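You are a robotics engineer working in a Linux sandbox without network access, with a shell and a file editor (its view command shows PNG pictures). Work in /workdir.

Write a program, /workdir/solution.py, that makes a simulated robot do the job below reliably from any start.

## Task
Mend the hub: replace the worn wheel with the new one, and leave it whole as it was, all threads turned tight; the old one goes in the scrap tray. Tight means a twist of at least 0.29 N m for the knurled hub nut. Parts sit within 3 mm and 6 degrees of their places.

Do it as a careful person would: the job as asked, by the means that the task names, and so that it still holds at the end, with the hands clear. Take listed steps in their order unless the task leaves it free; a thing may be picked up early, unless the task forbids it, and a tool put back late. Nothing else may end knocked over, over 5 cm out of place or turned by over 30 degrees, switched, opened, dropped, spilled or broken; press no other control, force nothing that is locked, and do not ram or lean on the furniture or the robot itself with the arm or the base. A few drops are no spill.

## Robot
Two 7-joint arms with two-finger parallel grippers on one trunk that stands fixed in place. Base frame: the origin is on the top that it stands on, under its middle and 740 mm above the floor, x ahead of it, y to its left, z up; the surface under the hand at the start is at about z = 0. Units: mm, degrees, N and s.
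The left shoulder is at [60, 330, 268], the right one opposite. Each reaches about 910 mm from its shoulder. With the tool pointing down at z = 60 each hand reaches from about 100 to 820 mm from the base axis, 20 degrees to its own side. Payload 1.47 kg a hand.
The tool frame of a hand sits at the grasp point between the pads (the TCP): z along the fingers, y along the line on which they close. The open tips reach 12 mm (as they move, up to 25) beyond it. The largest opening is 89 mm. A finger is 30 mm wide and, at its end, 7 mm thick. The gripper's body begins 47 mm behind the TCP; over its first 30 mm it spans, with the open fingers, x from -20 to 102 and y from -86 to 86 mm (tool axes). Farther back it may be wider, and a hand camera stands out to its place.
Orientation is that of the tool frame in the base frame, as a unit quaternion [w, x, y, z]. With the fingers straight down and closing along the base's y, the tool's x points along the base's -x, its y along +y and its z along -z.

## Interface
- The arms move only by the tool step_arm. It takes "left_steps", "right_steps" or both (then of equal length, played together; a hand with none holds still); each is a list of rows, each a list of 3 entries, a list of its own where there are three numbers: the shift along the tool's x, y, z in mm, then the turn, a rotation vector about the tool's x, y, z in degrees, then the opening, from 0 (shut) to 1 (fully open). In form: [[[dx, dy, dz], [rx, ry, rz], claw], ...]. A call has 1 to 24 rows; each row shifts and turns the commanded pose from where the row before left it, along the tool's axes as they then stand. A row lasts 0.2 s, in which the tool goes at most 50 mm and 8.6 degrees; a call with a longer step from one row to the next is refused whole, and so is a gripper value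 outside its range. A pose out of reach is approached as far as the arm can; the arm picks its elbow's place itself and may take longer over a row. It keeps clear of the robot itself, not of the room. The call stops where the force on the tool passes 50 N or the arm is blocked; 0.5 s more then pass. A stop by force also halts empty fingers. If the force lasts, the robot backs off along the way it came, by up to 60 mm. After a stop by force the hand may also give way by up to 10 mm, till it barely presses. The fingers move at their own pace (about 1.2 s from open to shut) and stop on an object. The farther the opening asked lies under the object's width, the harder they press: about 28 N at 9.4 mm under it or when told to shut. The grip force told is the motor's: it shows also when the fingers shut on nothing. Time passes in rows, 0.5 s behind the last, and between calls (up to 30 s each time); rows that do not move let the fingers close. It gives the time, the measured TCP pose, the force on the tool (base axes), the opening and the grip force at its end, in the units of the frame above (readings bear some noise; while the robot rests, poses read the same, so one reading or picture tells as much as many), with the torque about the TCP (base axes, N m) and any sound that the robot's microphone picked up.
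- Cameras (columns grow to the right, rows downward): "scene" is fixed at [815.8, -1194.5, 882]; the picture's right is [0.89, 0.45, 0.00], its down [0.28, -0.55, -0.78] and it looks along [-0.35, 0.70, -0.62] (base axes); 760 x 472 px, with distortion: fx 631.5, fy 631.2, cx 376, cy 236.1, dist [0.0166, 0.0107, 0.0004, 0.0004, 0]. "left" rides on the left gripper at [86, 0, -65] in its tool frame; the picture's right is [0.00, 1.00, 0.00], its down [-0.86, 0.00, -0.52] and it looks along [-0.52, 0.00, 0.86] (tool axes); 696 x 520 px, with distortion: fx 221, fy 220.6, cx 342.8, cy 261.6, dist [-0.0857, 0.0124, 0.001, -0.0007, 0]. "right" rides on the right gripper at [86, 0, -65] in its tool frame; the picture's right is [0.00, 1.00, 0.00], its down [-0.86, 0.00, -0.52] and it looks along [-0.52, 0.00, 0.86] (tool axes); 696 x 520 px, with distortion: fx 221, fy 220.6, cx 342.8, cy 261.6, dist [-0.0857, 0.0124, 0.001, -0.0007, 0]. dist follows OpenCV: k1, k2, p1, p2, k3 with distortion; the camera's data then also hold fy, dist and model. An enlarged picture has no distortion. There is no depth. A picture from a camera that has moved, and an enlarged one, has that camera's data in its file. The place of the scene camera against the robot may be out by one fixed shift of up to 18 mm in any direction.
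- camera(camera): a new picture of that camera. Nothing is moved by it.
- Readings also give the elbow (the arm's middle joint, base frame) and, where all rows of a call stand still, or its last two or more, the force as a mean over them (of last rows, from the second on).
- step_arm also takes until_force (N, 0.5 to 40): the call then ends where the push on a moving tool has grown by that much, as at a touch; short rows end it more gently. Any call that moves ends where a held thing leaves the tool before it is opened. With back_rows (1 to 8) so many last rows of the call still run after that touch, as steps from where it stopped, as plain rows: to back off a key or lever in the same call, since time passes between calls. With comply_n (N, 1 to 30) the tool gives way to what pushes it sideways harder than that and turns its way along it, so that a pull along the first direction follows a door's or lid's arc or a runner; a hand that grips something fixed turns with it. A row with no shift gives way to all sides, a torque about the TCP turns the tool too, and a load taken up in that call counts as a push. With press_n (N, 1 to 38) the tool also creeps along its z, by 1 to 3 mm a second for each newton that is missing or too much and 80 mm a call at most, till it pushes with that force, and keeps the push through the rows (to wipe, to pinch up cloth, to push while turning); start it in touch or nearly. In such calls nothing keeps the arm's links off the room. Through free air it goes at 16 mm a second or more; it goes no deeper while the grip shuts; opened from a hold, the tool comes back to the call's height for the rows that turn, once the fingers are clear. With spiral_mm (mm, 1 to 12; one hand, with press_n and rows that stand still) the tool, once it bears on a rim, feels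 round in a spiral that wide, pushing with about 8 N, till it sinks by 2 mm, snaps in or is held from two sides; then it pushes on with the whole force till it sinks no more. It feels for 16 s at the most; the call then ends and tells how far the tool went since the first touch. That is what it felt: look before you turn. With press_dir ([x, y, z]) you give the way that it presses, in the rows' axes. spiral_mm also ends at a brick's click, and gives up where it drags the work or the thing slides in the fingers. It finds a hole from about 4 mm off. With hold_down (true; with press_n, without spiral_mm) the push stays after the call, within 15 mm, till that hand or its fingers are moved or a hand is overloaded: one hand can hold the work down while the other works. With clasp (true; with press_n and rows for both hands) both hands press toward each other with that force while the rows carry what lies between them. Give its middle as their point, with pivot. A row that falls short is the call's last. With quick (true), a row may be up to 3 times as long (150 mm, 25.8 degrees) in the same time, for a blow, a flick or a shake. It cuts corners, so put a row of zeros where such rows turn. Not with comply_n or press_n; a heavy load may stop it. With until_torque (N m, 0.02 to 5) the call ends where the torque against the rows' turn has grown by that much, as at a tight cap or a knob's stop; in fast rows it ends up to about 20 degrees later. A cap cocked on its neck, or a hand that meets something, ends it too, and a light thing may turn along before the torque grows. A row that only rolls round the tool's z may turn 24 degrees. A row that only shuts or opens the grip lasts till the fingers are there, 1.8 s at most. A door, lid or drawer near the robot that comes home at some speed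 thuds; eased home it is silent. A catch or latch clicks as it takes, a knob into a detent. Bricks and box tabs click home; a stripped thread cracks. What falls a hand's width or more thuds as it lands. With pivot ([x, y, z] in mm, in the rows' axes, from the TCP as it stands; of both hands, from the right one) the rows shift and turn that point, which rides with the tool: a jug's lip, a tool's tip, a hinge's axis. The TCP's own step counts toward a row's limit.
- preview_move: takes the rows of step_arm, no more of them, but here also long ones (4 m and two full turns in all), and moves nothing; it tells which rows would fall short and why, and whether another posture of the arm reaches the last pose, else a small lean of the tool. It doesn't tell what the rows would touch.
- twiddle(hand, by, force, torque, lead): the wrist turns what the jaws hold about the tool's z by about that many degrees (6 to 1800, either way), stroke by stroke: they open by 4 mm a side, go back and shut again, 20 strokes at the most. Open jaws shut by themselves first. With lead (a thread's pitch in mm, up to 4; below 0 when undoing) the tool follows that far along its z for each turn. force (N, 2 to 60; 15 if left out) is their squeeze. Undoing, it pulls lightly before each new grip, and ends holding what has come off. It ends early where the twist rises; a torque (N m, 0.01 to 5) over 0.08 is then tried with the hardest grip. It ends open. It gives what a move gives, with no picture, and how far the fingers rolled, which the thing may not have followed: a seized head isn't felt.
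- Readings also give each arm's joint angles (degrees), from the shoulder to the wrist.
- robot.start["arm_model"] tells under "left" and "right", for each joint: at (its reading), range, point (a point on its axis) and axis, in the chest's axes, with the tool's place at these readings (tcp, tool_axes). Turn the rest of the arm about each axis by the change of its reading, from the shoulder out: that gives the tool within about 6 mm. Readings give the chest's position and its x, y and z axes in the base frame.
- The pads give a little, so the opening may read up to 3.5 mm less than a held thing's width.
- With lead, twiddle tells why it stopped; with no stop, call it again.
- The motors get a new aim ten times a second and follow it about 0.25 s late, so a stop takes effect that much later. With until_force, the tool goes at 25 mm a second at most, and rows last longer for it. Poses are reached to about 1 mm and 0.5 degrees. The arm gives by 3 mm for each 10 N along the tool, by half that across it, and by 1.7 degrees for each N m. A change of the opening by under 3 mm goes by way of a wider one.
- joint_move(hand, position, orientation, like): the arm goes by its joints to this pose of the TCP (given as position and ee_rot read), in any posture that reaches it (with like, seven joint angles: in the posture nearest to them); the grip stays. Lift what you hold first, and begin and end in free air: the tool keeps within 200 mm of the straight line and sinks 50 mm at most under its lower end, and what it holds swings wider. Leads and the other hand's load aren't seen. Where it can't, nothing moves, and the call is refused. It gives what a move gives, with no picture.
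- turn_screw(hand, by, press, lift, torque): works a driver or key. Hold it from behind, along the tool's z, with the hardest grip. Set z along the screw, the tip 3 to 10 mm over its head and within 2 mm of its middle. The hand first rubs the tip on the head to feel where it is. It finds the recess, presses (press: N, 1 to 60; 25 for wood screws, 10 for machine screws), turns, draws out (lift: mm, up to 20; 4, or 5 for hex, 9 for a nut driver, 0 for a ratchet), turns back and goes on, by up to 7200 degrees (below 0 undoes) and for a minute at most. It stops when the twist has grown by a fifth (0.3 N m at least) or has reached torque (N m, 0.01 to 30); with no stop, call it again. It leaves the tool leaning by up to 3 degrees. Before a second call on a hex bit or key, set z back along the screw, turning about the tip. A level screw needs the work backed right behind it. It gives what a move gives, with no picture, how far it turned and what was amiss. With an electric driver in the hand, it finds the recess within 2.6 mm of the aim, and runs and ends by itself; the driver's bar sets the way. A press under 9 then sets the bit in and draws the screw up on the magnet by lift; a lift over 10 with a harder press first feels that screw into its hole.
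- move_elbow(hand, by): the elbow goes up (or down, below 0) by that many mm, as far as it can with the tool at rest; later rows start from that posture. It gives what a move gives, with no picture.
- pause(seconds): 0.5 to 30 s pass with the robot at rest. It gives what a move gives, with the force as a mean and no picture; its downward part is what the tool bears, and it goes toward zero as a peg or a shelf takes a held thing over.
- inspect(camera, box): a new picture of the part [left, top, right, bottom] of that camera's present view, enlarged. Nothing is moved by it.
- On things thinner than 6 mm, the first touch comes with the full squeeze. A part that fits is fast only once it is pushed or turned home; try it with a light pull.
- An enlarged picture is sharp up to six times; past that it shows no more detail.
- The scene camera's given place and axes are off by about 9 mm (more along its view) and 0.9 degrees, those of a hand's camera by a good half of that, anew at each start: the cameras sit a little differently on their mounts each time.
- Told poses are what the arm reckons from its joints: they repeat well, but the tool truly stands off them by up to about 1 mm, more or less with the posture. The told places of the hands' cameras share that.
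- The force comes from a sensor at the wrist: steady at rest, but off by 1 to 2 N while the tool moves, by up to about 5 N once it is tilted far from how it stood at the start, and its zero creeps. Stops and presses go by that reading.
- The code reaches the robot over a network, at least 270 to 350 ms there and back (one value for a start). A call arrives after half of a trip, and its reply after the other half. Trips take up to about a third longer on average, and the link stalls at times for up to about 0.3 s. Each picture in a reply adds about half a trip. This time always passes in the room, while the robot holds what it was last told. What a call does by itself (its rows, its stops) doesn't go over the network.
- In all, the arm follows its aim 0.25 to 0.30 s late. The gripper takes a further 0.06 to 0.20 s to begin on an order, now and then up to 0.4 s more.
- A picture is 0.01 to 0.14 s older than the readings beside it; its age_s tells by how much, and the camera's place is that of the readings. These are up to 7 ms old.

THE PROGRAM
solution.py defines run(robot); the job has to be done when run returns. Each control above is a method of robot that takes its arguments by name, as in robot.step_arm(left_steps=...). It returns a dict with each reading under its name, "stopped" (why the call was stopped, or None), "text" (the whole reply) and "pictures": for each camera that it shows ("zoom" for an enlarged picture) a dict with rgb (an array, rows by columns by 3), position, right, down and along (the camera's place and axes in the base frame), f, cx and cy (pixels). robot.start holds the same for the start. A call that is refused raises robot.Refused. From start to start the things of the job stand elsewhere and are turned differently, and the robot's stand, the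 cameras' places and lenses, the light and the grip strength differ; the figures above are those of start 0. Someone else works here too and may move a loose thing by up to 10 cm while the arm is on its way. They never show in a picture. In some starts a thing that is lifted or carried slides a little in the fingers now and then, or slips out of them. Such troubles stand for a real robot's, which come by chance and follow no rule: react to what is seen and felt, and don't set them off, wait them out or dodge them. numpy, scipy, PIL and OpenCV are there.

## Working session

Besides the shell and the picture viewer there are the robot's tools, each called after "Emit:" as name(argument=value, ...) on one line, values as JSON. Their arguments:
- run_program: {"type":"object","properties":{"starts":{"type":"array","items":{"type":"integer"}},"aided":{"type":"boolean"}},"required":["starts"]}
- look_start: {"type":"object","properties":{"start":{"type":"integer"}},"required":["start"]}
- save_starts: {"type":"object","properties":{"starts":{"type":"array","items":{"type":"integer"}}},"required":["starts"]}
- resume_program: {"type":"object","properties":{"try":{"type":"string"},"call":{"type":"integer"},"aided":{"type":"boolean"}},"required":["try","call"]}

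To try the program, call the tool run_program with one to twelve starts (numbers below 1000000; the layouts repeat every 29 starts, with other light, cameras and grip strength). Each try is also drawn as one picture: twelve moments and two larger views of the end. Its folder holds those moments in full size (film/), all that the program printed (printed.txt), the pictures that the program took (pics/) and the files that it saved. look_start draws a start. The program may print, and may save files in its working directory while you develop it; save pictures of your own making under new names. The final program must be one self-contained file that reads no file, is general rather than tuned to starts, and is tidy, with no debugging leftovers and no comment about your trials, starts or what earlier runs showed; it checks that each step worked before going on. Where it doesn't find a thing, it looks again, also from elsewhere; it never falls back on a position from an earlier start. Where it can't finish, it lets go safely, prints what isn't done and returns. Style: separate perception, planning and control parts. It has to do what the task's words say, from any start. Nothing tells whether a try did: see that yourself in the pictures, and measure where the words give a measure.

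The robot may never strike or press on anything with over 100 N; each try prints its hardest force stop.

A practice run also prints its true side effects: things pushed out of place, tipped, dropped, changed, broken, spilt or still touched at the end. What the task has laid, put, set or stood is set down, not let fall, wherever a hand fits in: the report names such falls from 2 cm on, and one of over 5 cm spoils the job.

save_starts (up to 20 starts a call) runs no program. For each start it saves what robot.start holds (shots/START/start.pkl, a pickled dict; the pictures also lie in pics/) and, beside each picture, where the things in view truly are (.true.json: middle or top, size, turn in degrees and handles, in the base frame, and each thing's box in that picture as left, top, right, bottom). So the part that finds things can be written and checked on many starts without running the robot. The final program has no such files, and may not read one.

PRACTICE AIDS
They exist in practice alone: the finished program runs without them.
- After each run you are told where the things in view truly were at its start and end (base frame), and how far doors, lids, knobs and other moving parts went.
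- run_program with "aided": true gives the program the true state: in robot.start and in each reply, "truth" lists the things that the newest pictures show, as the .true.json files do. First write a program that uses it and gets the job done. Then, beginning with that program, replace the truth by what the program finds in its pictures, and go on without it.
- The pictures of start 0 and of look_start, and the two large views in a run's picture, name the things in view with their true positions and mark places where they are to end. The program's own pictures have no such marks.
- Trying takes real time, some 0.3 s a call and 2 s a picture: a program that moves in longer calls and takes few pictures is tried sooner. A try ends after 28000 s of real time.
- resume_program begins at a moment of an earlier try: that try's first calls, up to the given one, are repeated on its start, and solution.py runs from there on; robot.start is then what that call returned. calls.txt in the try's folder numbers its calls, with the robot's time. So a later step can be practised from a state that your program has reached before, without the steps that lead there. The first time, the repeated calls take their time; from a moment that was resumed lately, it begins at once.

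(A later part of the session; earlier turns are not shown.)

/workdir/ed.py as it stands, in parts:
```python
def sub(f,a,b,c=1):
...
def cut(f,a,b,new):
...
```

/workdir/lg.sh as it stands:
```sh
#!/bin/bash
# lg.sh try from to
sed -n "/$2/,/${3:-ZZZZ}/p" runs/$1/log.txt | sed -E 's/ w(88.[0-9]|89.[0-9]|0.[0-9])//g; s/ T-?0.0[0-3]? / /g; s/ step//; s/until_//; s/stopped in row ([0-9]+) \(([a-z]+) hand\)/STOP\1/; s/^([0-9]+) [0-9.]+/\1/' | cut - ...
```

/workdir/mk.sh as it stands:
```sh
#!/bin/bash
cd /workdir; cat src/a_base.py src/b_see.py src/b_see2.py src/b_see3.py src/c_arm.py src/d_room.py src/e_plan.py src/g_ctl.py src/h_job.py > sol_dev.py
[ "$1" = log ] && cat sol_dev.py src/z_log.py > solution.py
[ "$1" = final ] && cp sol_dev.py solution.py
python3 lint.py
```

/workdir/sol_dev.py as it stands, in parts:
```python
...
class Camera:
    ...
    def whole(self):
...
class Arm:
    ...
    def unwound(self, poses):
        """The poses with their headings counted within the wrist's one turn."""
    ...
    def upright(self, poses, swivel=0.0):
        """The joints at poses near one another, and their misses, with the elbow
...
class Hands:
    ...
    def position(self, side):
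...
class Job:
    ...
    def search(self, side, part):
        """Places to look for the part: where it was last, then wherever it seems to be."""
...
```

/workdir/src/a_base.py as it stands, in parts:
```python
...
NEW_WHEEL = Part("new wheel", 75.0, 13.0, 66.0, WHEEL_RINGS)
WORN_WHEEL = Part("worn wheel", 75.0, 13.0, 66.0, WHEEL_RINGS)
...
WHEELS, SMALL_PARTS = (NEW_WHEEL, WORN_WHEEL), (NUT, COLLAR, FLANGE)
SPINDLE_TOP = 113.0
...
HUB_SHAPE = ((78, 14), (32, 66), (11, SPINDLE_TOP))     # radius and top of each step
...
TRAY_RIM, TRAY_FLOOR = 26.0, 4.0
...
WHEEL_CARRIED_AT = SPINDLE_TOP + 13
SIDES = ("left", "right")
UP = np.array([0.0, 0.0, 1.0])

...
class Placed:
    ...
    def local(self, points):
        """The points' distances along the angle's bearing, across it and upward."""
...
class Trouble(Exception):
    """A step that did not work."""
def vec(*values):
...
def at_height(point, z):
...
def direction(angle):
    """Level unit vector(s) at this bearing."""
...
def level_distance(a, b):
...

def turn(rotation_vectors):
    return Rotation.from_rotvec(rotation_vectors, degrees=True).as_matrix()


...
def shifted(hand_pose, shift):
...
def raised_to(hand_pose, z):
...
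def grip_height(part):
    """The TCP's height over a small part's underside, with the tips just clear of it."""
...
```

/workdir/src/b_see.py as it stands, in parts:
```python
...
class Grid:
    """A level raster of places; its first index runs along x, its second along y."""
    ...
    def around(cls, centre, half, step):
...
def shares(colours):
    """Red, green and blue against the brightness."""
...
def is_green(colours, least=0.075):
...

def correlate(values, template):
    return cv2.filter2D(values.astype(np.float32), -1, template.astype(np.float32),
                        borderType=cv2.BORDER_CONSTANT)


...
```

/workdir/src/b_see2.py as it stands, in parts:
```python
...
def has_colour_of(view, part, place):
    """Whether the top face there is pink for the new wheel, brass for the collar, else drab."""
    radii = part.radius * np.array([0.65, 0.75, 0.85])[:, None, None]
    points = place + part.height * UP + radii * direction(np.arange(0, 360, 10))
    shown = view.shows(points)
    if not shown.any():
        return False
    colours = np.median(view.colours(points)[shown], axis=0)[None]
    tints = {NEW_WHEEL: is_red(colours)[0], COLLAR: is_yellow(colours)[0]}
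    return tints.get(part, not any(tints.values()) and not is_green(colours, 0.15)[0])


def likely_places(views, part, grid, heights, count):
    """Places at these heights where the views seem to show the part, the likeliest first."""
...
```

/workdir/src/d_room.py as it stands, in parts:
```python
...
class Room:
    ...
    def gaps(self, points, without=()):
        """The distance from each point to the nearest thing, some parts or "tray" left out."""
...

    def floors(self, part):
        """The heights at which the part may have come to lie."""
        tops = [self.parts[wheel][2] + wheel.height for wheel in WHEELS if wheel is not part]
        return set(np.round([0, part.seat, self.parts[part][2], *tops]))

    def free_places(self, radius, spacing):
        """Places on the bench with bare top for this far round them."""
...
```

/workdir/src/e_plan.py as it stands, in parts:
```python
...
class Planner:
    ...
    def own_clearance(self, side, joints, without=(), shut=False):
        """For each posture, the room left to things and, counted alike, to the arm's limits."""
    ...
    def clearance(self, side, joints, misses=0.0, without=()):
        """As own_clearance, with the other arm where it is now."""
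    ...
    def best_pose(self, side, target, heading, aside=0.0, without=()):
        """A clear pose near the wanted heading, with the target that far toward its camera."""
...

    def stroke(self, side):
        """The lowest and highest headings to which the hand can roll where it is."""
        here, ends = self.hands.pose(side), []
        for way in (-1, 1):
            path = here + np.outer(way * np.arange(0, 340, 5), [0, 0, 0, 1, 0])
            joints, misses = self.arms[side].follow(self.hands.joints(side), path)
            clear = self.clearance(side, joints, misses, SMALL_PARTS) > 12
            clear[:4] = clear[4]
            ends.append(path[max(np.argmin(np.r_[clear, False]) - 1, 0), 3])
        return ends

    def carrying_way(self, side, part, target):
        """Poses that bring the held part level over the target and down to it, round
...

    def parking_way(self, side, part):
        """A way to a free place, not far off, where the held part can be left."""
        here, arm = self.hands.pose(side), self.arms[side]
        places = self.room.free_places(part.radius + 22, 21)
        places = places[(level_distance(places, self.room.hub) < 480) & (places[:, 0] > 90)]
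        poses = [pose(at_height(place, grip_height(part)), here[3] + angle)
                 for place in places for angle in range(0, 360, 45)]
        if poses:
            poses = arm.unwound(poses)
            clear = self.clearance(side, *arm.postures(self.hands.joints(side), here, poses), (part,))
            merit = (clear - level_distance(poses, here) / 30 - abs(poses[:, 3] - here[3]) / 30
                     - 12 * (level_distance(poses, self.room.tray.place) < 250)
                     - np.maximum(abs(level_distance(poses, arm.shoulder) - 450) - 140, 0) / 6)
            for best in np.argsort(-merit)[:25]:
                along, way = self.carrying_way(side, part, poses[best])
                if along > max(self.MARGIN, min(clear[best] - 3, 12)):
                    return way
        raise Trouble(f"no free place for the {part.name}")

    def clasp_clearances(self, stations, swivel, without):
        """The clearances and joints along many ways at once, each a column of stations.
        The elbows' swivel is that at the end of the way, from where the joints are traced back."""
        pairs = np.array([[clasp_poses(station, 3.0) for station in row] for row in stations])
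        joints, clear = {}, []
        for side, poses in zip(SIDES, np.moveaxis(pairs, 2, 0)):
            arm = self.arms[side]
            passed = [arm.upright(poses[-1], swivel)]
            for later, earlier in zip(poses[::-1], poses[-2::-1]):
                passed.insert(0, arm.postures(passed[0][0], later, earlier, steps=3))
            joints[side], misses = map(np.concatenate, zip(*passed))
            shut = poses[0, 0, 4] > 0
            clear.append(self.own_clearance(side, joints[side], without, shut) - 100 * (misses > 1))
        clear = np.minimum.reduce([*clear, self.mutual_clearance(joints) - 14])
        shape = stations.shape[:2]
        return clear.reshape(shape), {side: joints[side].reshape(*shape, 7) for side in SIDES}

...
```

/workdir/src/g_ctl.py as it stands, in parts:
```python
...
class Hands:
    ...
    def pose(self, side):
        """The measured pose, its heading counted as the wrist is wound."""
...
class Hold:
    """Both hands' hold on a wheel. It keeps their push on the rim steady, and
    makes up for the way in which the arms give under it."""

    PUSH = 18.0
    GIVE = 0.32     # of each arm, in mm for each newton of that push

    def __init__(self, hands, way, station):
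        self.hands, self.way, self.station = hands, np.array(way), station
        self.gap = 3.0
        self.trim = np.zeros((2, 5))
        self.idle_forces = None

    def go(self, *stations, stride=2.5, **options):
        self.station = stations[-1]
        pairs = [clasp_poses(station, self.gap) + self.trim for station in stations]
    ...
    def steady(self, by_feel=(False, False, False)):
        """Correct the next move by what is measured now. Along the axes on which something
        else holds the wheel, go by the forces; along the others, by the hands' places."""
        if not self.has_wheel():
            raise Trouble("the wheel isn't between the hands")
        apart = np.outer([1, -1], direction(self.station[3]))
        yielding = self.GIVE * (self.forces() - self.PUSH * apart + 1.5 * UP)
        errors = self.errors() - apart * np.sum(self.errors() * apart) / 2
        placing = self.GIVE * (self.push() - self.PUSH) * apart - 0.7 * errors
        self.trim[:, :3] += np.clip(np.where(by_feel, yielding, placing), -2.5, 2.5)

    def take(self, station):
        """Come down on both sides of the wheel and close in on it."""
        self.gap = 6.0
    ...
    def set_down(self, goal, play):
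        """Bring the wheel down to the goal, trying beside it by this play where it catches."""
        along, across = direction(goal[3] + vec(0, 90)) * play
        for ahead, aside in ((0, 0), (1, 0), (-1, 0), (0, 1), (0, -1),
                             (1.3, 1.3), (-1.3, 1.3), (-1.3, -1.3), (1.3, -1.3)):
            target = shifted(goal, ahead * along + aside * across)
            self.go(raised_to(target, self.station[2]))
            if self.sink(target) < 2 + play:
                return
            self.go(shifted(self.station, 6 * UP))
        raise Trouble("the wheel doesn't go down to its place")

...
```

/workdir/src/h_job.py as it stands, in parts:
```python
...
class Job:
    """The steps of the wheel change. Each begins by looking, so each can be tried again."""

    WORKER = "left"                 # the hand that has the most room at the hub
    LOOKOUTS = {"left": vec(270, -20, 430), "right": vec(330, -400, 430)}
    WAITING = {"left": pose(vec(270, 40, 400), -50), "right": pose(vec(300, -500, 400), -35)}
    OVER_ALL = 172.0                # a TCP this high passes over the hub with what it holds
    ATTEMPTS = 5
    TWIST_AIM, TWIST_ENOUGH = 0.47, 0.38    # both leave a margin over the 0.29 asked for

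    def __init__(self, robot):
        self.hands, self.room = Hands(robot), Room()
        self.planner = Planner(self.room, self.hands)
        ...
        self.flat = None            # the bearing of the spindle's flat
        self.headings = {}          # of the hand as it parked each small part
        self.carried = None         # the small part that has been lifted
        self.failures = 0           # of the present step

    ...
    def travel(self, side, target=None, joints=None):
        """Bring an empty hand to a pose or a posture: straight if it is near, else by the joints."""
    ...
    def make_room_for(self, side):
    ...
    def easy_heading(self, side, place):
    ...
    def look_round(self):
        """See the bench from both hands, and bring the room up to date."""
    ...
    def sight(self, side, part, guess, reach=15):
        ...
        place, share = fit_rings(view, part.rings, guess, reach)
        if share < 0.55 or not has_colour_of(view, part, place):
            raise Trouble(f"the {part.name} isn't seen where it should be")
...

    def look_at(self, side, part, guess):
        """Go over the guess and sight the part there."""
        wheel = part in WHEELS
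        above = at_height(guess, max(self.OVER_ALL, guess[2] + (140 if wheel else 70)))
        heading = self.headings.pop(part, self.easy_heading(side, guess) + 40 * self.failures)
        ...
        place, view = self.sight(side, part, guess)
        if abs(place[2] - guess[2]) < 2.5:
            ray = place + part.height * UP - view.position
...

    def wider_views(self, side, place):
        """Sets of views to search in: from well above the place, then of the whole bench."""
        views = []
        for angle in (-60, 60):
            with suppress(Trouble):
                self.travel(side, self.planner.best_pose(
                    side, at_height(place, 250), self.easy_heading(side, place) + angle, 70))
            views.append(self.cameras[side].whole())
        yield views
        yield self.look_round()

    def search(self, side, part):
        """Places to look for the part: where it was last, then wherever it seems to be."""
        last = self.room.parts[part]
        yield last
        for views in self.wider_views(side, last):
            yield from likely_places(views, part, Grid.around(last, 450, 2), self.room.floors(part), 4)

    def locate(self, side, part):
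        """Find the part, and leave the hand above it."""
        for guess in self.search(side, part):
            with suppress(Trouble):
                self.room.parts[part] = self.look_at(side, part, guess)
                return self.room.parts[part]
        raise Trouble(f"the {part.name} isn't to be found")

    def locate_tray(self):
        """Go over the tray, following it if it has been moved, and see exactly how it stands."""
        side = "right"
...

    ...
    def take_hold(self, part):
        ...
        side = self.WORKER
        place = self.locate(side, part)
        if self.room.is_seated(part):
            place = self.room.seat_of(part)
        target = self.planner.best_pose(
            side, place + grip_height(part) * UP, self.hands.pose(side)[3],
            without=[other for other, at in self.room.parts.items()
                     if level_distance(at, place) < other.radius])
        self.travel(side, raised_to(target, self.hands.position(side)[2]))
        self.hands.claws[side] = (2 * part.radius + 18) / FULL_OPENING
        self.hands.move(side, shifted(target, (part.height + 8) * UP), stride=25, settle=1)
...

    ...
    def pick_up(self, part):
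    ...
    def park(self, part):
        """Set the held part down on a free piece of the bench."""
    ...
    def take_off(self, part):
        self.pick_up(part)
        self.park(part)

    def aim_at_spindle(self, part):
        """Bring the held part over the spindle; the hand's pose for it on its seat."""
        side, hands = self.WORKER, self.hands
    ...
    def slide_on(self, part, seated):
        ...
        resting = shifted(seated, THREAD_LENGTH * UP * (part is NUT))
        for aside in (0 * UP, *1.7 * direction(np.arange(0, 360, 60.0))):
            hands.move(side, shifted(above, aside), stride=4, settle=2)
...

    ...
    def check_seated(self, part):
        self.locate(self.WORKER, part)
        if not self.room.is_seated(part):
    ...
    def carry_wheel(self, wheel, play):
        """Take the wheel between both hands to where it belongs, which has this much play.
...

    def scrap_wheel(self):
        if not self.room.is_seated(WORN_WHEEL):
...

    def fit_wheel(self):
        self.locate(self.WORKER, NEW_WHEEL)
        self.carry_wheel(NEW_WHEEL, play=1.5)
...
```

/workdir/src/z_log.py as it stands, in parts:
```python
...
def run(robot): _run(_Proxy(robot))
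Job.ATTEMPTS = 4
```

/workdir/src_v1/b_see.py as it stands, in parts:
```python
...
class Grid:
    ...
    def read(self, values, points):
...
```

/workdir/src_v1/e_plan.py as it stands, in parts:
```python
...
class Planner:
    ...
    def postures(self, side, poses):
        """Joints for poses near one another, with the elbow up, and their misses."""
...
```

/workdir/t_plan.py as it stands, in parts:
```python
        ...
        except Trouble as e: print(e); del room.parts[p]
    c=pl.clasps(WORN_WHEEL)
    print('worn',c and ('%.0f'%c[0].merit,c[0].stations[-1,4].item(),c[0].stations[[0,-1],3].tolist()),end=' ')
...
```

```bash
cd /workdir && cat > tw.py <<'EOF'
import re,sys,glob
for f in sorted(sum([glob.glob(f'runs/{p}_*/log.txt') for p in sys.argv[1:]],[])):
    out=[]; txt=open(f).read()
    for sec in txt.split('\n== ')[1:]:
        if not sec.startswith(('scrap','fit_wheel')): continue
        T=[tuple(map(float,m)) for m in re.findall(r' l\[.*? T(-?[\d.]+) .*? r\[.*? T(-?[\d.]+)',sec)]
        tl=[int(m) for m in re.findall(r'truth \w+ wheel \[.*, (-?\d+)\]',sec)]
        c=re.search(r'clasps \w+ wheel (\S+) \[(.*?)\] \[(.*?)\]',sec)
        if T and c: out.append(f"m{float(c[1]):3.0f} lean{float(c[3].split()[4]):3.0f} L{max((t[0] for t in T),key=abs):5.2f} R{max((t[1] for t in T),key=abs):5.2f} tilt{max(tl or [0])} n{len(T)}")
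    print(f.split('/')[1].ljust(12),' | '.join(out))
EOF
python3 tw.py 020 023 024
```

```text
020_start12  m 15 lean 15 L-0.09 R 0.49 tilt1 n35 | m  8 lean  0 L-0.39 R-0.50 tilt1 n33
020_start13  m 11 lean 35 L-0.15 R 0.57 tilt1 n34 | m 16 lean  0 L-0.39 R 0.23 tilt1 n34
020_start20  m  4 lean 41 L 0.46 R 0.36 tilt1 n35 | m 15 lean  0 L-0.78 R-0.40 tilt1 n32
020_start27  m 12 lean 15 L-0.21 R 0.38 tilt2 n34 | m  8 lean  0 L 0.74 R-0.60 tilt2 n33
020_start6   m 13 lean 22 L 0.16 R-0.25 tilt1 n34 | m 12 lean  0 L 0.25 R 0.54 tilt1 n32
020_start7   m 15 lean 15 L-0.19 R 0.64 tilt1 n33 | m 16 lean  0 L-0.47 R 0.69 tilt1 n33
023_start1   m 14 lean 22 L-0.10 R 0.53 tilt1 n34 | m 16 lean  0 L 0.63 R 0.47 tilt1 n32
023_start10  m 15 lean 15 L 0.11 R 0.17 tilt1 n34 | m 16 lean  0 L-0.31 R 0.20 tilt1 n33
023_start11  m 15 lean 15 L 0.13 R-0.31 tilt1 n34 | m 16 lean  0 L 0.51 R-0.33 tilt1 n33
023_start2   m 13 lean 15 L 0.09 R 0.38 tilt2 n34 | m 12 lean  0 L 0.39 R 0.48 tilt1 n35
023_start3   m 15 lean 15 L-0.05 R 0.26 tilt2 n35 | m 15 lean  0 L-0.28 R 0.23 tilt1 n35
023_start4   m 13 lean 29 L-0.09 R 0.15 tilt1 n35 | m 13 lean  0 L 0.49 R 0.51 tilt1 n32
023_start5   m 14 lean 22 L 0.15 R 0.33 tilt1 n35 | m 16 lean  0 L 0.34 R 0.20 tilt1 n45
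023_start6   m 13 lean 22 L 0.18 R 0.35 tilt2 n34 | m 12 lean  0 L-0.48 R 0.98 tilt1 n33
023_start8   m 15 lean 15 L 0.19 R 0.61 tilt1 n34 | m 16 lean  0 L-0.40 R 0.24 tilt1 n42
023_start9   m 15 lean 15 L-0.11 R 0.70 tilt1 n34 | m 16 lean  0 L-0.34 R 0.21 tilt1 n34
024_start14  
024_start15  m 14 lean 22 L 0.08 R-0.42 tilt1 n34 | m 16 lean  0 L-0.38 R 0.22 tilt1 n32
024_start16  m 15 lean 15 L 0.14 R-0.19 tilt1 n34 | m 16 lean  0 L-0.41 R-0.27 tilt1 n33
024_start17  m 13 lean 15 L 0.20 R-0.20 tilt1 n34 | m 16 lean  0 L-0.22 R 0.42 tilt1 n41
024_start18  m 15 lean 15 L 0.15 R 0.22 tilt1 n34 | m 14 lean  0 L-0.37 R 0.24 tilt1 n34
024_start19  m 14 lean 15 L 0.10 R 0.37 tilt1 n34 | m 15 lean  0 L-0.31 R 0.34 tilt1 n34
024_start21  m 15 lean 15 L 0.21 R-0.29 tilt1 n33 | m 13 lean  0 L 0.27 R 0.71 tilt1 n34
024_start22  m 13 lean 22 L 0.23 R 1.13 tilt14 n52
024_start23  m 15 lean 15 L 0.04 R 0.34 tilt1 n35 | m 14 lean  0 L-0.51 R 0.88 tilt1 n35
024_start24  m 13 lean  0 L-0.44 R 0.29 tilt1 n33 | m 13 lean  0 L-0.61 R-0.35 tilt1 n34
024_start25  m 15 lean  0 L 0.09 R-0.17 tilt1 n34 | m 12 lean  0 L-0.39 R 0.48 tilt1 n33
024_start26  m 14 lean 15 L-0.08 R 0.56 tilt1 n34 | m 16 lean  0 L-0.79 R 0.53 tilt1 n41
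```

```bash
cd /workdir && ./lg.sh 023_start5 "== fit_wheel" "== put_on" 140 | sed -E 's/ h-?[0-9.]+//g; s/ +truth new wheel/   t/' | sed -n '26,78p'
```

```text
171 l[191.9 20.9 83.6] F[3.7 18.7 -1.8] T0.13 r[166.4 -125.5 83.4] F[-3.9 -18.1 -2.7] T-0.07 
   t [181, -52, 132, -48, 1]
172 l[192.3 21.2 138.3] F[3.2 22.1 -2. ] r[166.7 -124.7 138.2] F[-3.6 -21.2 -2.4] T-0.14 
   t [200, -74, 133, -48, 1]
173 l[211.5 -0.3 138.8] F[3.3 19.9 -1.7] T0.06 r[186.1 -146.3 138.7] F[-3.4 -19.2 -2.5] T-0.1 
   t [236, -116, 133, -48, 1]
174 l[248. -42.9 138. ] F[1.7 18.6 -1.4] r[222.4 -188.8 139.3] F[-2.2 -17.8 -3.3] T-0.17 
   t [273, -157, 133, -48, 1]
175 l[284.7 -84. 138.8] F[1.6 19.5 -0.9] T-0.08 r[259.1 -229.9 139.5] F[-1.8 -18.8 -3.5] T-0.15 
   t [310, -200, 134, -47, 1]
176 l[321.3 -126.7 139.1] F[2.5 18.6 -1.1] r[295.9 -272.8 139.9] F[-2.8 -17.9 -3.5] T-0.08 
177 l[320.6 -127. 138.6] F[3. 18.3 -1.3] T0.04 r[295.7 -273.3 139.1] F[-3.5 -17.4 -3.4] 
   t [309, -200, 115, -47, 1]
178 l[320.5 -126.8 121.4] F[3. 17.5 -0.8] r[295.6 -272.9 121.5] F[-3.5 -16.9 -3.4] 
   t [308, -201, 99, -47, 1]
179 l[319.6 -127.4 104.4] F[3.1 18.1 -1.1] r[295. -273.7 104.7] F[-3.1 -17.1 -3.5] 
   t [309, -200, 95, -47, 1]
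180 l[320.5 -126.8 101.5] F[3.2 18.4 -1.1] r[295.8 -273.1 101.5] F[-3.6 -17.8 -3.5] 
   t [309, -201, 93, -47, 0]
181 l[320. -127.2 98.9] F[4.7 17.4 -1.3] T0.12 r[296.1 -273.7 98.6] F[-4.7 -16.6 -3.4] T0.14 
   t [309, -201, 89, -47, 0]
182 l[320. -127.5 95.3] F[4.7 17.4 -1. ] T0.11 r[295.9 -273.6 95.2] F[-4.5 -16.6 -3.4] T0.11 
   t [308, -201, 87, -47, 1]
183 l[319.3 -127.6 92.6] F[4.9 16.9 -0.8] T0.17 r[295.8 -273.7 92.7] F[-5.2 -15.7 -3.5] T0.17 
   t [308, -200, 83, -47, 1]
184 l[319.7 -127.3 89.3] F[4.8 18. -1. ] T0.13 r[295.9 -273.2 89.6] F[-5.1 -17.1 -3.3] T0.15 
185 l[319.4 -127.8 88.2] F[3.2 19.4 2.8] T0.15 r[295.6 -274.2 87.9] F[-8.3 -19.4 2.6] T0.17 
   t [309, -200, 86, -47, 1]
186 l[319.7 -127.1 92.1] F[5. 18. -1.2] T0.1 r[296. -273.2 92.2] F[-5. -17.4 -3.7] T0.17 
187 l[319.8 -125.8 92.8] F[5. 17.2 -1.6] T0.12 r[296.3 -272. 92.4] F[-5. -16.3 -3.1] T0.16 
   t [309, -199, 84, -47, 1]
188 l[320.4 -125.7 90.3] F[4.9 18.3 -0.6] T0.05 r[296.5 -271.9 90.1] F[-4.3 -18.3 -2. ] T0.13 
189 l[319.8 -126.8 89.1] F[3.6 18.7 3.9] T0.15 r[296.2 -273. 89.1] F[-8.3 -22.9 5.4] T0.2 
   t [309, -199, 86, -47, 1]
190 l[319.7 -125.8 91.9] F[5.2 17.7 -1.2] T0.11 r[296.4 -272.1 91.8] F[-5.1 -17. -3.2] T0.18 
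   t [308, -202, 86, -47, 1]
191 l[319.4 -128.4 91.7] F[4.8 18.4 -1.2] T0.12 r[295.7 -274.7 91.5] F[-5.2 -17.4 -3.4] T0.16 
   t [308, -203, 83, -47, 1]
192 l[319.2 -129.2 88.8] F[4.6 18.1 -1.4] T0.09 r[295.2 -275.3 89.2] F[-4.8 -17.5 -3.5] T0.16 
193 l[319.4 -128.7 88.6] F[3.9 19.2 3.1] T0.18 r[295.7 -275. 87.8] F[-7.3 -16.8 0.7] T0.19 
   t [309, -202, 86, -47, 1]
194 l[319.6 -128.5 92.1] F[4.8 17.8 -1.3] T0.11 r[296.1 -274.9 92. ] F[-5. -17.2 -3.4] T0.14 
   t [307, -200, 86, -47, 1]
195 l[318.2 -126.9 92.2] F[4.5 17.4 -1.7] T0.12 r[294.4 -273. 92. ] F[-4.9 -16.5 -3.2] T0.14 
   t [307, -200, 83, -47, 1]
196 l[318.2 -126.6 89.6] F[4.9 17.3 -1.4] T0.15 r[294.4 -272.9 89.5] F[-5.1 -16.1 -2.9] T0.18 
   t [307, -201, 81, -47, 1]
197 l[318.4 -127.7 87.1] F[5.7 17.6 -0.3] T0.15 r[295.1 -273.8 86.9] F[-5.5 -20.4 -0.9] T0.2 
   t [307, -201, 78, -47, 0]
198 l[318.6 -127.6 84.4] F[6.2 14.2 -0.8] T0.13 r[294.6 -274. 84.2] F[-3.5 -19.9 -0.5] T0.16 
   t [307, -201, 75, -47, 0]
199 l[318.3 -127.6 80.9] F[6.4 14.5 -0.8] T0.17 r[294.9 -273.9 80. ] F[-4.9 -22.5 -0.3] T0.2 
   t [307, -201, 73, -47, 0]
```

```bash
cd /workdir && cat > e2.py <<'EOF'
from ed import *
sub('g_ctl.py','''    GIVE = 0.32     # of each arm, in mm for each newton of that push
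''','''    GIVE = 0.32         # of each arm, in mm for each newton of that push
    TURNING_GIVE = 2.0  # in degrees for each N m
''')
sub('g_ctl.py','''        else holds the wheel, go by the forces; along the others, by the hands' places."""''',
'''        else holds the wheel, go by the forces; along the others, by the hands' places.
        An upright hand also turns till both its fingers bear on the rim."""''')
sub('g_ctl.py','''yielding, placing), -2.5, 2.5)
''','''yielding, placing), -2.5, 2.5)
        twists = vec(*map(self.hands.twist, SIDES)) * [self.station[4] == 0, True]
        self.trim[:, 3] += self.TURNING_GIVE * (twists - np.clip(twists, -0.1, 0.1))
''')
cut('g_ctl.py','''        along, across = direction(goal[3] + vec(0, 90)) * play''','''            self.go(raised_to(target, self.station[2]))''','''        for aside in tries_round(1.2 * play, rings=2):
            target = shifted(goal, aside)
''')
sub('a_base.py','''def turn(rotation''','''def tries_round(spacing, rings):
    """Level shifts to try in turn: none, then ever wider rings of them."""
    yield np.zeros(3)
    for ring in range(1, rings + 1):
        yield from ring * spacing * direction(np.arange(0, 360, 60 / ring))


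def turn(rotation''')
sub('h_job.py','''(0 * UP, *1.7 * direction(np.arange(0, 360, 60.0)))''','tries_round(1.7, rings=1)')
sub('b_see.py','''def correlate(''','''def is_blue(colours):
    red, _, blue = shares(colours)
    return blue - red > 0.3


def correlate(''')
sub('b_see2.py','''    return tints.get(part, not any(tints.values()) and not is_green(colours, 0.15)[0])''',
'''    drab = not any([*tints.values(), is_green(colours, 0.15)[0], is_blue(colours)[0]])
    return tints.get(part, drab)''')
sub('h_job.py','if share < 0.55 or not has_colour_of(view, part, place):','if share < 0.55 or abs(place[2] - guess[2]) > 9 or not has_colour_of(view, part, place):')
sub('h_job.py','''        if abs(place[2] - guess[2]) < 2.5:''','''        if -4.5 < place[2] - guess[2] < 2.5:''')
sub('h_job.py','''"""Go over the guess and sight the part there."""''','''"""Go over the guess and sight the part there. A camera tells distance
        least well, so the guess's height is kept if the part seems to lie at it."""''')
sub('d_room.py','[0, part.seat, self.parts[part][2], *tops]','[0, part.seat, SPINDLE_TOP - 3, self.parts[part][2], *tops]')
cut('h_job.py','    def wider_views','    def locate_tray','''    def wider_views(self, side, place):
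        """Sets of views to search in: from well above the place, then of the whole bench."""
        views = []
        for angle in (-60, 60):
            with suppress(Trouble):
                self.travel(side, self.planner.best_pose(
                    side, at_height(place, 250), self.easy_heading(side, place) + angle, 70))
            views.append(self.cameras[side].whole())
        yield views
        yield self.look_round()

    def search(self, part):
        """Places to look for the part: where it was last, then wherever it seems to be."""
        last = self.room.parts[part]
        yield last
        for views in self.wider_views(self.looker(part, last), last):
            yield from likely_places(views, part, Grid.around(last, 450, 2),
                                     self.room.floors(part), 4)

    def locate(self, part):
        """Find the part, and leave a hand above it."""
        for guess in self.search(part):
            with suppress(Trouble):
                self.room.parts[part] = self.look_at(part, guess)
                return self.room.parts[part]
        raise Trouble(f"the {part.name} isn't to be found")

''')
sub('h_job.py','''    def look_at(self, side, part, guess):''','''    def looker(self, part, place):
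        """The working hand, unless it is a wheel that lies too far off for it."""
        far = level_distance(place, self.hands.arms[self.WORKER].shoulder) > 620
        return "right" if far and part in WHEELS else self.WORKER

    def look_at(self, part, guess):''')
sub('h_job.py','''        wheel = part in WHEELS
''','''        side, wheel = self.looker(part, guess), part in WHEELS
''')
sub('h_job.py','self.locate(side, part)','self.locate(part)')
sub('h_job.py','self.locate(self.WORKER, part)','self.locate(part)')
sub('h_job.py','self.locate(self.WORKER, NEW_WHEEL)','self.locate(NEW_WHEEL)')
cut('h_job.py','    def scrap_wheel','    def fit_wheel','''    def wheel_is_scrapped(self):
        along, across, z = self.room.tray.local(self.locate(WORN_WHEEL))
        return max(abs(along), abs(across)) < 40 and z < TRAY_FLOOR + 5

    def scrap_wheel(self):
        self.locate_tray()
        if self.failures and self.wheel_is_scrapped():
            return
        self.carry_wheel(WORN_WHEEL, play=5.0)
        if not self.wheel_is_scrapped():
            raise Trouble("the worn wheel doesn't lie in the tray")

''')
sub('h_job.py','ATTEMPTS = 5','ATTEMPTS = 8')
sub('z_log.py','Job.ATTEMPTS = 4','Job.ATTEMPTS = 5')
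cut('e_plan.py','    def parking_way','    def clasp_clearances','''    def parking_costs(self, side, part, poses):
        """What speaks against leaving the held part at each pose: a long way, one that
        passes over other things, the edge of the arm's reach, and the wheel's way."""
        here, room = self.hands.pose(side), self.room
        passed = np.linspace(here, poses, 12)[..., :3] * [1, 1, 0]
        over_things = (room.gaps(passed, (part,)) < part.radius) & (
            level_distance(passed, room.hub) > HUB_SHAPE[0][0] + part.radius + 1)
        reach = level_distance(poses, self.arms[side].shoulder)
        return (level_distance(poses, here) / 30 + abs(poses[:, 3] - here[3]) / 30
                + 8 * over_things.any(0) + np.maximum(abs(reach - 450) - 140, 0) / 6
                + 12 * (level_distance(poses, room.tray.place) < 250))

    def parking_way(self, side, part):
        """A way to a free place, not far off, where the held part can be left."""
        here, arm = self.hands.pose(side), self.arms[side]
        places = self.room.free_places(part.radius + 22, 21)
        places = places[(level_distance(places, self.room.hub) < 480) & (places[:, 0] > 90)]
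        poses = [pose(at_height(place, grip_height(part)), here[3] + angle)
                 for place in places for angle in range(0, 360, 45)]
        if poses:
            poses = arm.unwound(poses)
            joints, misses = arm.postures(self.hands.joints(side), here, poses)
            clear = self.clearance(side, joints, misses, (part,))
            for best in np.argsort(self.parking_costs(side, part, poses) - clear)[:25]:
                along, way = self.carrying_way(side, part, poses[best])
                if along > max(self.MARGIN, min(clear[best] - 3, 12)):
                    return way
        raise Trouble(f"no free place for the {part.name}")

''')
EOF
python3 e2.py && ./mk.sh log && sed -i 's/^    c=pl.clasps(WORN_WHEEL)/    if "P" in __import__("os").environ: print(); continue\n    c=pl.clasps(WORN_WHEEL)/' t_plan.py && P=1 python3 t_plan.py
```

```text
0 [270.  95.] 25 [333. 200.] 25 [ 249. -325.] 23 
1 [144. -94.] 25 [ 438. -136.] 25 [ 249. -262.] 21 
2 [312.  32.] 25 [249.  74.] 25 [354. 116.] 25 
3 [333.  11.] 25 [102. -94.] 18 [144. -31.] 25 
4 [270.  11.] 25 [165.  11.] 25 [333. -73.] 23 
5 [ 438. -157.] 16 [ 249. -325.] 22 [102.  95.] 24 
6 [270.  11.] 25 [165.  11.] 25 [333. 137.] 24 
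7 [ 102. -115.] 21 [102. -31.] 6 [291. 242.] 25 
8 [144. -94.] 25 [459. -73.] 25 [354.  53.] 21 
9 [333.  32.] 25 [396. -52.] 24 [249.  95.] 25 
10 [ 144. -136.] 16 [333. 158.] 21 [312.  74.] 21 
11 [ 417. -136.] 25 [ 144. -136.] 16 [354. -52.] 19 
12 [186.  32.] 25 [ 102. -115.] 20 [ 375. -157.] 25 
13 [ 144. -136.] 16 [270. -31.] 25 [186. -73.] 21 
14 [312.  32.] 25 [270.  95.] 25 [ 354. -136.] 22 
15 [ 249. -325.] 22 [ 438. -157.] 9 [102.  95.] 25 
16 [270.  32.] 25 [354.  11.] 25 [207. -10.] 25 
17 [ 165. -136.] 25 [375. -10.] 22 [ 249. -262.] 13 
18 [102. -73.] 25 [ 228. -220.] 22 [291.  95.] 25 
19 [ 144. -136.] 16 [186. -73.] 25 [270. -31.] 24 
20 [ 438. -178.] 25 [ 249. -325.] 22 [123.  53.] 24 
21 [207. -10.] 25 [102.  32.] 25 [270. -52.] 11 
22 [354. -10.] 25 [102. -94.] 18 [291.  53.] 25 
23 [144. -94.] 25 [144. -10.] 25 [249.  32.] 25 
24 [396. -94.] 25 [312.  11.] 23 [249.  53.] 25 
25 [312.  32.] 25 [270.  95.] 25 [186.  53.] 23 
26 [312.  32.] 25 [270.  95.] 25 [123.  32.] 25 
27 [312.  32.] 25 [ 333. -199.] 25 [270.  95.] 25 
28 [ 459. -136.] 25 [228. -31.] 22 [ 249. -325.] 22 
```

```bash
cd /workdir && cat > e2.py <<'EOF'
from ed import *
sub('a_base.py','''SIDES = ("left", "right")
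''','''OVER_ALL = 172.0            # a TCP this high passes over the hub
SIDES = ("left", "right")
WORKER, HELPER = SIDES      # the left hand has the most room at the hub
''')
sub('h_job.py','''    WORKER = "left"                 # the hand that has the most room at the hub
''','')
sub('h_job.py','''    OVER_ALL = 172.0                # a TCP this high passes over the hub with what it holds
''','')
sub('h_job.py','self.OVER_ALL','OVER_ALL',0)
cut('h_job.py','    def looker','    def look_at','')
sub('h_job.py','self.looker(','self.planner.hand_for(',0)
sub('h_job.py','self.WORKER','self.holder',0)
sub('h_job.py','''        self.carried = None         # the small part that has been lifted
''','''        self.holder = WORKER        # the hand that last took hold of a small part
        self.carried = None         # that part, once it has been lifted
''')
sub('h_job.py','''        side = self.holder
        place = self.locate(part)
''','''        place = self.locate(part)
        side = self.holder = self.planner.hand_for(part, place)
        self.make_room_for(side)
''')
sub('h_job.py','''        target = self.planner.best_pose(
            side, place + grip_height(part) * UP, self.hands.pose(side)[3],
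            without=[other for other, at in self.room.parts.items()
                     if level_distance(at, place) < other.radius])
        self.travel(side, raised_to(target, self.hands.position(side)[2]))
''','''        target = self.planner.best_pose(side, place + grip_height(part) * UP,
                                        self.hands.pose(side)[3], without=self.room.stack_at(place))
        self.travel(side, raised_to(target, OVER_ALL))
''')
sub('d_room.py','''    def floors(''','''    def stack_at(self, place):
        """The parts that lie over or under the place."""
        return [part for part, at in self.parts.items() if level_distance(at, place) < part.radius]

    def floors(''')
sub('e_plan.py','''    def stroke(self''','''    def hand_for(self, part, place):
        """The hand to see to the part there: the worker, unless only the helper has room."""
        heights = [OVER_ALL] if part in WHEELS else [OVER_ALL, place[2] + grip_height(part)]
        poses = np.array([pose(at_height(place, z), heading)
                          for z in heights for heading in range(0, 360, 30)])

        def room_for(side):
            joints, misses = self.arms[side].upright(poses)
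            clear = self.own_clearance(side, joints, [part, *self.room.stack_at(place)])
            return min((clear - 100 * (misses > 1)).reshape(len(heights), -1).min(0).max(), 2)

        return max((WORKER, HELPER), key=room_for)

    def stroke(self''')
sub('e_plan.py','''    def parking_costs(self, side, part, poses):
        """What speaks against leaving the held part at each pose: a long way, one that
        passes over other things, the edge of the arm's reach, and the wheel's way."""''','''    def parking_costs(self, side, part, poses):
        """What speaks against leaving the held part at each pose: a long way, one that passes
        over other things, the edge of the worker's reach, the mast, and the wheel's way."""''')
sub('e_plan.py','reach = level_distance(poses, self.arms[side].shoulder)','reach = level_distance(poses, self.arms[WORKER].shoulder)')
sub('e_plan.py','''                + 12 * (level_distance(poses, room.tray.place) < 250))''','''                + np.maximum(230 - np.hypot(*poses.T[:2]), 0) / 12
                + 12 * (level_distance(poses, room.tray.place) < 250))''')
sub('e_plan.py','''        places = places[(level_distance(places, self.room.hub) < 480) & (places[:, 0] > 90)]''',
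'''        places = places[(level_distance(places, self.room.hub) < 480) & (places[:, 0] > 90)
                        & (level_distance(places, self.arms[WORKER].shoulder) < 690)]''')
sub('h_job.py','''        self.pick_up(part)
        seated =''','''        self.pick_up(part)
        if self.holder != WORKER:
            self.park(part)
            self.pick_up(part)
        seated =''')
EOF
python3 e2.py && ./mk.sh log && P=1 python3 t_plan.py | sed 's/\.//g' | paste - - | cut -c1-200; grep -n "holder" src/h_job.py | wc -l
```

```text
0 [270  95] 25 [333 200] 25 [ 249 -325] 23 	1 [ 438 -136] 25 [291  53] 25 [ 165 -136] 16 
2 [312  32] 25 [249  74] 25 [354 116] 25 	3 [333  11] 25 [249  11] 25 [ 123 -136] 13 
4 [270  11] 25 [333 -73] 24 [228 -52] 25 	5 [ 438 -157] 16 [ 249 -325] 22 [102  95] 24 
6 [270  11] 25 [228 -52] 25 [333 137] 24 	7 [ 102 -115] 21 [270 284] 25 [102 -31] 5 
8 [459 -73] 25 [ 165 -136] 15 [354  53] 21 	9 [333  32] 25 [396 -52] 24 [249  95] 25 
10 [ 144 -136] 16 [333 158] 21 [312  74] 21 	11 [ 417 -136] 25 [ 144 -136] 16 [354 -52] 19 
12 [228  53] 25 [ 102 -115] 20 [ 375 -157] 25 	13 [270 -31] 25 [ 144 -136] 16 [186 -73] 21 
14 [312  32] 25 [270  95] 25 [ 354 -136] 22 	15 [ 249 -325] 22 [ 438 -157] 9 [186 137] 20 
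16 [270  32] 25 [354  11] 25 [207 -10] 25 	17 [ 165 -136] 25 [375 -10] 22 [ 249 -262] 13 
18 [ 228 -220] 22 [291  95] 25 [207  53] 25 	19 [270 -31] 24 [ 144 -136] 16 [186 -73] 25 
20 [ 438 -178] 25 [ 249 -325] 22 [123  53] 24 	21 [249 -31] 25 [165  11] 25 [ 459 -199] 25 
22 [354 -10] 25 [291  32] 25 [207 -10] 24 	23 [249  32] 25 [ 165 -136] 15 [ 249 -262] 21 
24 [396 -94] 25 [312  11] 23 [249  53] 25 	25 [312  32] 25 [270  95] 25 [186  53] 23 
26 [312  32] 25 [270  95] 25 [375 -31] 18 	27 [312  32] 25 [ 333 -199] 25 [270  95] 25 
28 [ 459 -136] 25 [228 -31] 22 [ 249 -325] 22 	
21
```

Emit:
run_program(starts=[14,22,26,28,0,20,30,31], aided=true)

```text
start 14: the program ran to its end; ended at 589 s after 285 calls; force stops 0; side effects: none; picture: runs/025_start14/film.png
truly, at the start (base frame, mm): new wheel middle [109.0, 149.0, 63.0], turned -81.0 degrees; outer flange middle [225.0, -110.0, 86.0], turned -90.0 degrees; keyed collar middle [225.0, -110.0, 98.0], turned -90.0 degrees; knurled hub nut middle [225.0, -110.0, 113.0], turned -90.0 degrees; worn wheel middle [225.0, -110.0, 73.0], turned -90.0 degrees; scrap top [291.0, -398.0, 4.0], turned -94.0 degrees; leaflet middle [541.0, -88.0, 133.0], turned -89.0 degrees; scrap tray middle [291.0, -398.0, 13.0], turned -94.0 degrees; duct tape middle [580.0, -560.0, 24.0], turned -90.0 degrees
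truly, at the end (base frame, mm): new wheel middle [225.0, -110.0, 73.0], turned -81.0 degrees; outer flange middle [225.0, -110.0, 86.0], turned -85.0 degrees; keyed collar middle [225.0, -110.0, 98.0], turned -89.0 degrees; knurled hub nut middle [225.0, -110.0, 112.0], turned -89.0 degrees; worn wheel middle [293.0, -397.0, 11.0], turned -90.0 degrees; scrap top [291.0, -398.0, 4.0], turned -94.0 degrees; scrap tray middle [291.0, -398.0, 13.0], turned -94.0 degrees; wheel rest middle [107.0, 148.0, 33.0], turned -81.0 degrees; leaflet middle [541.0, -88.0, 133.0], turned -89.0 degrees
Trouble: the keyed collar isn't in the fingers.
The wheel is changed and the nut is tight.

start 22: the program ran to its end; ended at 623 s after 303 calls; force stops 0; side effects: none; picture: runs/025_start22/film.png
truly, at the start (base frame, mm): new wheel middle [174.0, 134.0, 63.0], turned -119.0 degrees; outer flange middle [275.0, -160.0, 86.0], turned -90.0 degrees; keyed collar middle [275.0, -160.0, 98.0], turned -90.0 degrees; knurled hub nut middle [275.0, -160.0, 113.0], turned -90.0 degrees; worn wheel middle [275.0, -160.0, 73.0], turned -90.0 degrees; scrap top [382.0, -491.0, 4.0], turned -92.0 degrees; leaflet middle [549.0, -135.0, 133.0], turned -98.0 degrees
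truly, at the end (base frame, mm): new wheel middle [275.0, -160.0, 73.0], turned -120.0 degrees; outer flange middle [275.0, -160.0, 86.0], turned -90.0 degrees; keyed collar middle [275.0, -160.0, 98.0], turned -90.0 degrees; knurled hub nut middle [275.0, -160.0, 112.0], turned -40.0 degrees; worn wheel middle [372.0, -480.0, 11.0], turned -75.0 degrees; scrap top [383.0, -492.0, 4.0], turned -92.0 degrees; wheel rest middle [174.0, 134.0, 33.0], turned -119.0 degrees; scrap tray middle [383.0, -492.0, 13.0], turned -92.0 degrees
The wheel is changed and the nut is tight.

start 26: the program ran to its end; ended at 623 s after 296 calls; force stops 0; side effects: none; picture: runs/025_start26/film.png
truly, at the start (base frame, mm): new wheel middle [228.0, 210.0, 63.0], turned -77.0 degrees; outer flange middle [225.0, -110.0, 86.0], turned -90.0 degrees; keyed collar middle [225.0, -110.0, 98.0], turned -90.0 degrees; knurled hub nut middle [225.0, -110.0, 113.0], turned -90.0 degrees; worn wheel middle [225.0, -110.0, 73.0], turned -90.0 degrees; scrap top [280.0, -350.0, 4.0], turned -73.0 degrees; leaflet middle [535.0, -25.0, 133.0], turned -89.0 degrees; duct tape middle [580.0, -560.0, 24.0], turned -90.0 degrees; scrap tray middle [280.0, -350.0, 13.0], turned -73.0 degrees
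truly, at the end (base frame, mm): new wheel middle [225.0, -110.0, 73.0], turned -79.0 degrees; outer flange middle [225.0, -110.0, 86.0], turned -90.0 degrees; keyed collar middle [225.0, -110.0, 98.0], turned -89.0 degrees; knurled hub nut middle [225.0, -110.0, 112.0], turned -94.0 degrees; worn wheel middle [289.0, -340.0, 11.0], turned -98.0 degrees; scrap top [281.0, -351.0, 4.0], turned -73.0 degrees; leaflet middle [535.0, -25.0, 133.0], turned -89.0 degrees; wheel rest middle [227.0, 209.0, 33.0], turned -78.0 degrees; scrap tray middle [281.0, -351.0, 13.0], turned -73.0 degrees
The wheel is changed and the nut is tight.

start 28: the program ran to its end; ended at 594 s after 285 calls; force stops 0; side effects: none; picture: runs/025_start28/film.png
truly, at the start (base frame, mm): new wheel middle [121.0, -100.0, 63.0], turned -72.0 degrees; outer flange middle [308.0, -202.0, 86.0], turned -45.0 degrees; keyed collar middle [308.0, -202.0, 98.0], turned -45.0 degrees; knurled hub nut middle [308.0, -202.0, 113.0], turned -45.0 degrees; worn wheel middle [308.0, -202.0, 73.0], turned -45.0 degrees; scrap top [576.0, -360.0, 4.0], turned -30.0 degrees; leaflet middle [425.0, 63.0, 133.0], turned -30.0 degrees; scrap tray middle [576.0, -360.0, 13.0], turned -30.0 degrees
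truly, at the end (base frame, mm): new wheel middle [308.0, -202.0, 73.0], turned -74.0 degrees; outer flange middle [308.0, -201.0, 86.0], turned -45.0 degrees; keyed collar middle [307.0, -201.0, 98.0], turned -44.0 degrees; knurled hub nut middle [447.0, -195.0, 10.0], turned 103.0 degrees; worn wheel middle [577.0, -346.0, 11.0], turned -45.0 degrees; scrap top [576.0, -361.0, 4.0], turned -30.0 degrees; leaflet middle [425.0, 63.0, 133.0], turned -30.0 degrees; scrap tray middle [576.0, -361.0, 13.0], turned -30.0 degrees; wheel rest middle [123.0, -100.0, 33.0], turned -72.0 degrees
Trouble: stopped in row 12 (left hand): the held thing left the tool; the commanded pose is now the measured one.
Trouble: stopped in row 7 (left hand): the held thing left the tool; the commanded pose is now the measured one.
Trouble: the hub nut isn't in the fingers.
Trouble: no room for the left hand there.
Trouble: no room for the left hand there.
Trouble: no room for the right hand there.
Trouble: no room for the right hand there.
Not done: refit the hub nut; take the hands away

start 0: the program ran to its end; ended at 611 s after 298 calls; force stops 0; side effects: none; picture: runs/025_start0/film.png
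truly, at the start (base frame, mm): new wheel middle [151.0, -47.0, 63.0], turned -10.0 degrees; outer flange middle [308.0, -202.0, 86.0], turned -45.0 degrees; keyed collar middle [308.0, -202.0, 98.0], turned -45.0 degrees; knurled hub nut middle [308.0, -202.0, 113.0], turned -45.0 degrees; worn wheel middle [308.0, -202.0, 73.0], turned -45.0 degrees; scrap top [513.0, -462.0, 4.0], turned -24.0 degrees; scrap tray middle [513.0, -462.0, 13.0], turned -24.0 degrees; wheel rest middle [151.0, -47.0, 33.0], turned -10.0 degrees; leaflet middle [573.0, -105.0, 133.0], turned -41.0 degrees
truly, at the end (base frame, mm): new wheel middle [308.0, -202.0, 73.0], turned -11.0 degrees; outer flange middle [308.0, -202.0, 86.0], turned -116.0 degrees; keyed collar middle [307.0, -202.0, 98.0], turned -49.0 degrees; knurled hub nut middle [308.0, -202.0, 112.0], turned 22.0 degrees; worn wheel middle [512.0, -446.0, 11.0], turned -44.0 degrees; scrap top [515.0, -463.0, 4.0], turned -24.0 degrees; wheel rest middle [151.0, -47.0, 33.0], turned -10.0 degrees; scrap tray middle [515.0, -463.0, 13.0], turned -24.0 degrees
Trouble: the outer flange isn't in the fingers.
The wheel is changed and the nut is tight.

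start 20: the program ran to its end; ended at 624 s after 282 calls; force stops 0; side effects: none; picture: runs/025_start20/film.png
truly, at the start (base frame, mm): new wheel middle [131.0, -76.0, 63.0], turned -58.0 degrees; outer flange middle [308.0, -202.0, 86.0], turned -45.0 degrees; keyed collar middle [308.0, -202.0, 98.0], turned -45.0 degrees; knurled hub nut middle [308.0, -202.0, 113.0], turned -45.0 degrees; worn wheel middle [308.0, -202.0, 73.0], turned -45.0 degrees; scrap top [520.0, -474.0, 4.0], turned -75.0 degrees; leaflet middle [445.0, 35.0, 133.0], turned -27.0 degrees; scrap tray middle [520.0, -474.0, 13.0], turned -75.0 degrees; wheel rest middle [131.0, -76.0, 33.0], turned -58.0 degrees
truly, at the end (base frame, mm): new wheel middle [308.0, -201.0, 73.0], turned -66.0 degrees; outer flange middle [308.0, -202.0, 86.0], turned -46.0 degrees; keyed collar middle [308.0, -202.0, 98.0], turned -45.0 degrees; knurled hub nut middle [308.0, -202.0, 112.0], turned 16.0 degrees; worn wheel middle [509.0, -470.0, 11.0], turned -45.0 degrees; scrap top [521.0, -475.0, 4.0], turned -75.0 degrees; leaflet middle [445.0, 35.0, 133.0], turned -27.0 degrees; wheel rest middle [132.0, -76.0, 33.0], turned -57.0 degrees
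The wheel is changed and the nut is tight.

start 30: the program ran to its end; ended at 595 s after 287 calls; force stops 0; side effects: none; picture: runs/025_start30/film.png
truly, at the start (base frame, mm): new wheel middle [161.0, 49.0, 63.0], turned -66.0 degrees; outer flange middle [308.0, -131.0, 86.0], turned -45.0 degrees; keyed collar middle [308.0, -131.0, 98.0], turned -45.0 degrees; knurled hub nut middle [308.0, -131.0, 113.0], turned -45.0 degrees; worn wheel middle [308.0, -131.0, 73.0], turned -45.0 degrees; scrap top [459.0, -426.0, 4.0], turned -49.0 degrees; leaflet middle [563.0, -13.0, 133.0], turned -47.0 degrees; scrap tray middle [459.0, -426.0, 13.0], turned -49.0 degrees
truly, at the end (base frame, mm): new wheel middle [308.0, -131.0, 73.0], turned -67.0 degrees; outer flange middle [308.0, -131.0, 86.0], turned -31.0 degrees; keyed collar middle [307.0, -131.0, 98.0], turned -45.0 degrees; knurled hub nut middle [308.0, -131.0, 112.0], turned -11.0 degrees; worn wheel middle [465.0, -430.0, 11.0], turned -45.0 degrees; scrap top [459.0, -426.0, 4.0], turned -49.0 degrees; wheel rest middle [161.0, 49.0, 33.0], turned -66.0 degrees; scrap tray middle [459.0, -426.0, 13.0], turned -49.0 degrees; leaflet middle [563.0, -13.0, 133.0], turned -47.0 degrees
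The wheel is changed and the nut is tight.

start 31: the program ran to its end; ended at 565 s after 276 calls; force stops 0; side effects: none; picture: runs/025_start31/film.png
truly, at the start (base frame, mm): new wheel middle [125.0, 133.0, 63.0], turned -83.0 degrees; outer flange middle [225.0, -110.0, 86.0], turned -90.0 degrees; keyed collar middle [225.0, -110.0, 98.0], turned -90.0 degrees; knurled hub nut middle [225.0, -110.0, 113.0], turned -90.0 degrees; worn wheel middle [225.0, -110.0, 73.0], turned -90.0 degrees; scrap top [294.0, -438.0, 4.0], turned -104.0 degrees; leaflet middle [520.0, -37.0, 133.0], turned -101.0 degrees; scrap tray middle [294.0, -438.0, 13.0], turned -104.0 degrees; duct tape middle [580.0, -560.0, 24.0], turned -90.0 degrees; wheel rest middle [125.0, 133.0, 33.0], turned -83.0 degrees
truly, at the end (base frame, mm): new wheel middle [225.0, -110.0, 73.0], turned -129.0 degrees; outer flange middle [225.0, -110.0, 86.0], turned -90.0 degrees; keyed collar middle [225.0, -110.0, 98.0], turned -89.0 degrees; knurled hub nut middle [225.0, -110.0, 112.0], turned -119.0 degrees; worn wheel middle [293.0, -439.0, 11.0], turned -105.0 degrees; scrap top [294.0, -439.0, 4.0], turned -104.0 degrees; scrap tray middle [294.0, -439.0, 13.0], turned -104.0 degrees; leaflet middle [520.0, -37.0, 133.0], turned -101.0 degrees; wheel rest middle [126.0, 133.0, 33.0], turned -82.0 degrees
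The wheel is changed and the nut is tight.
```

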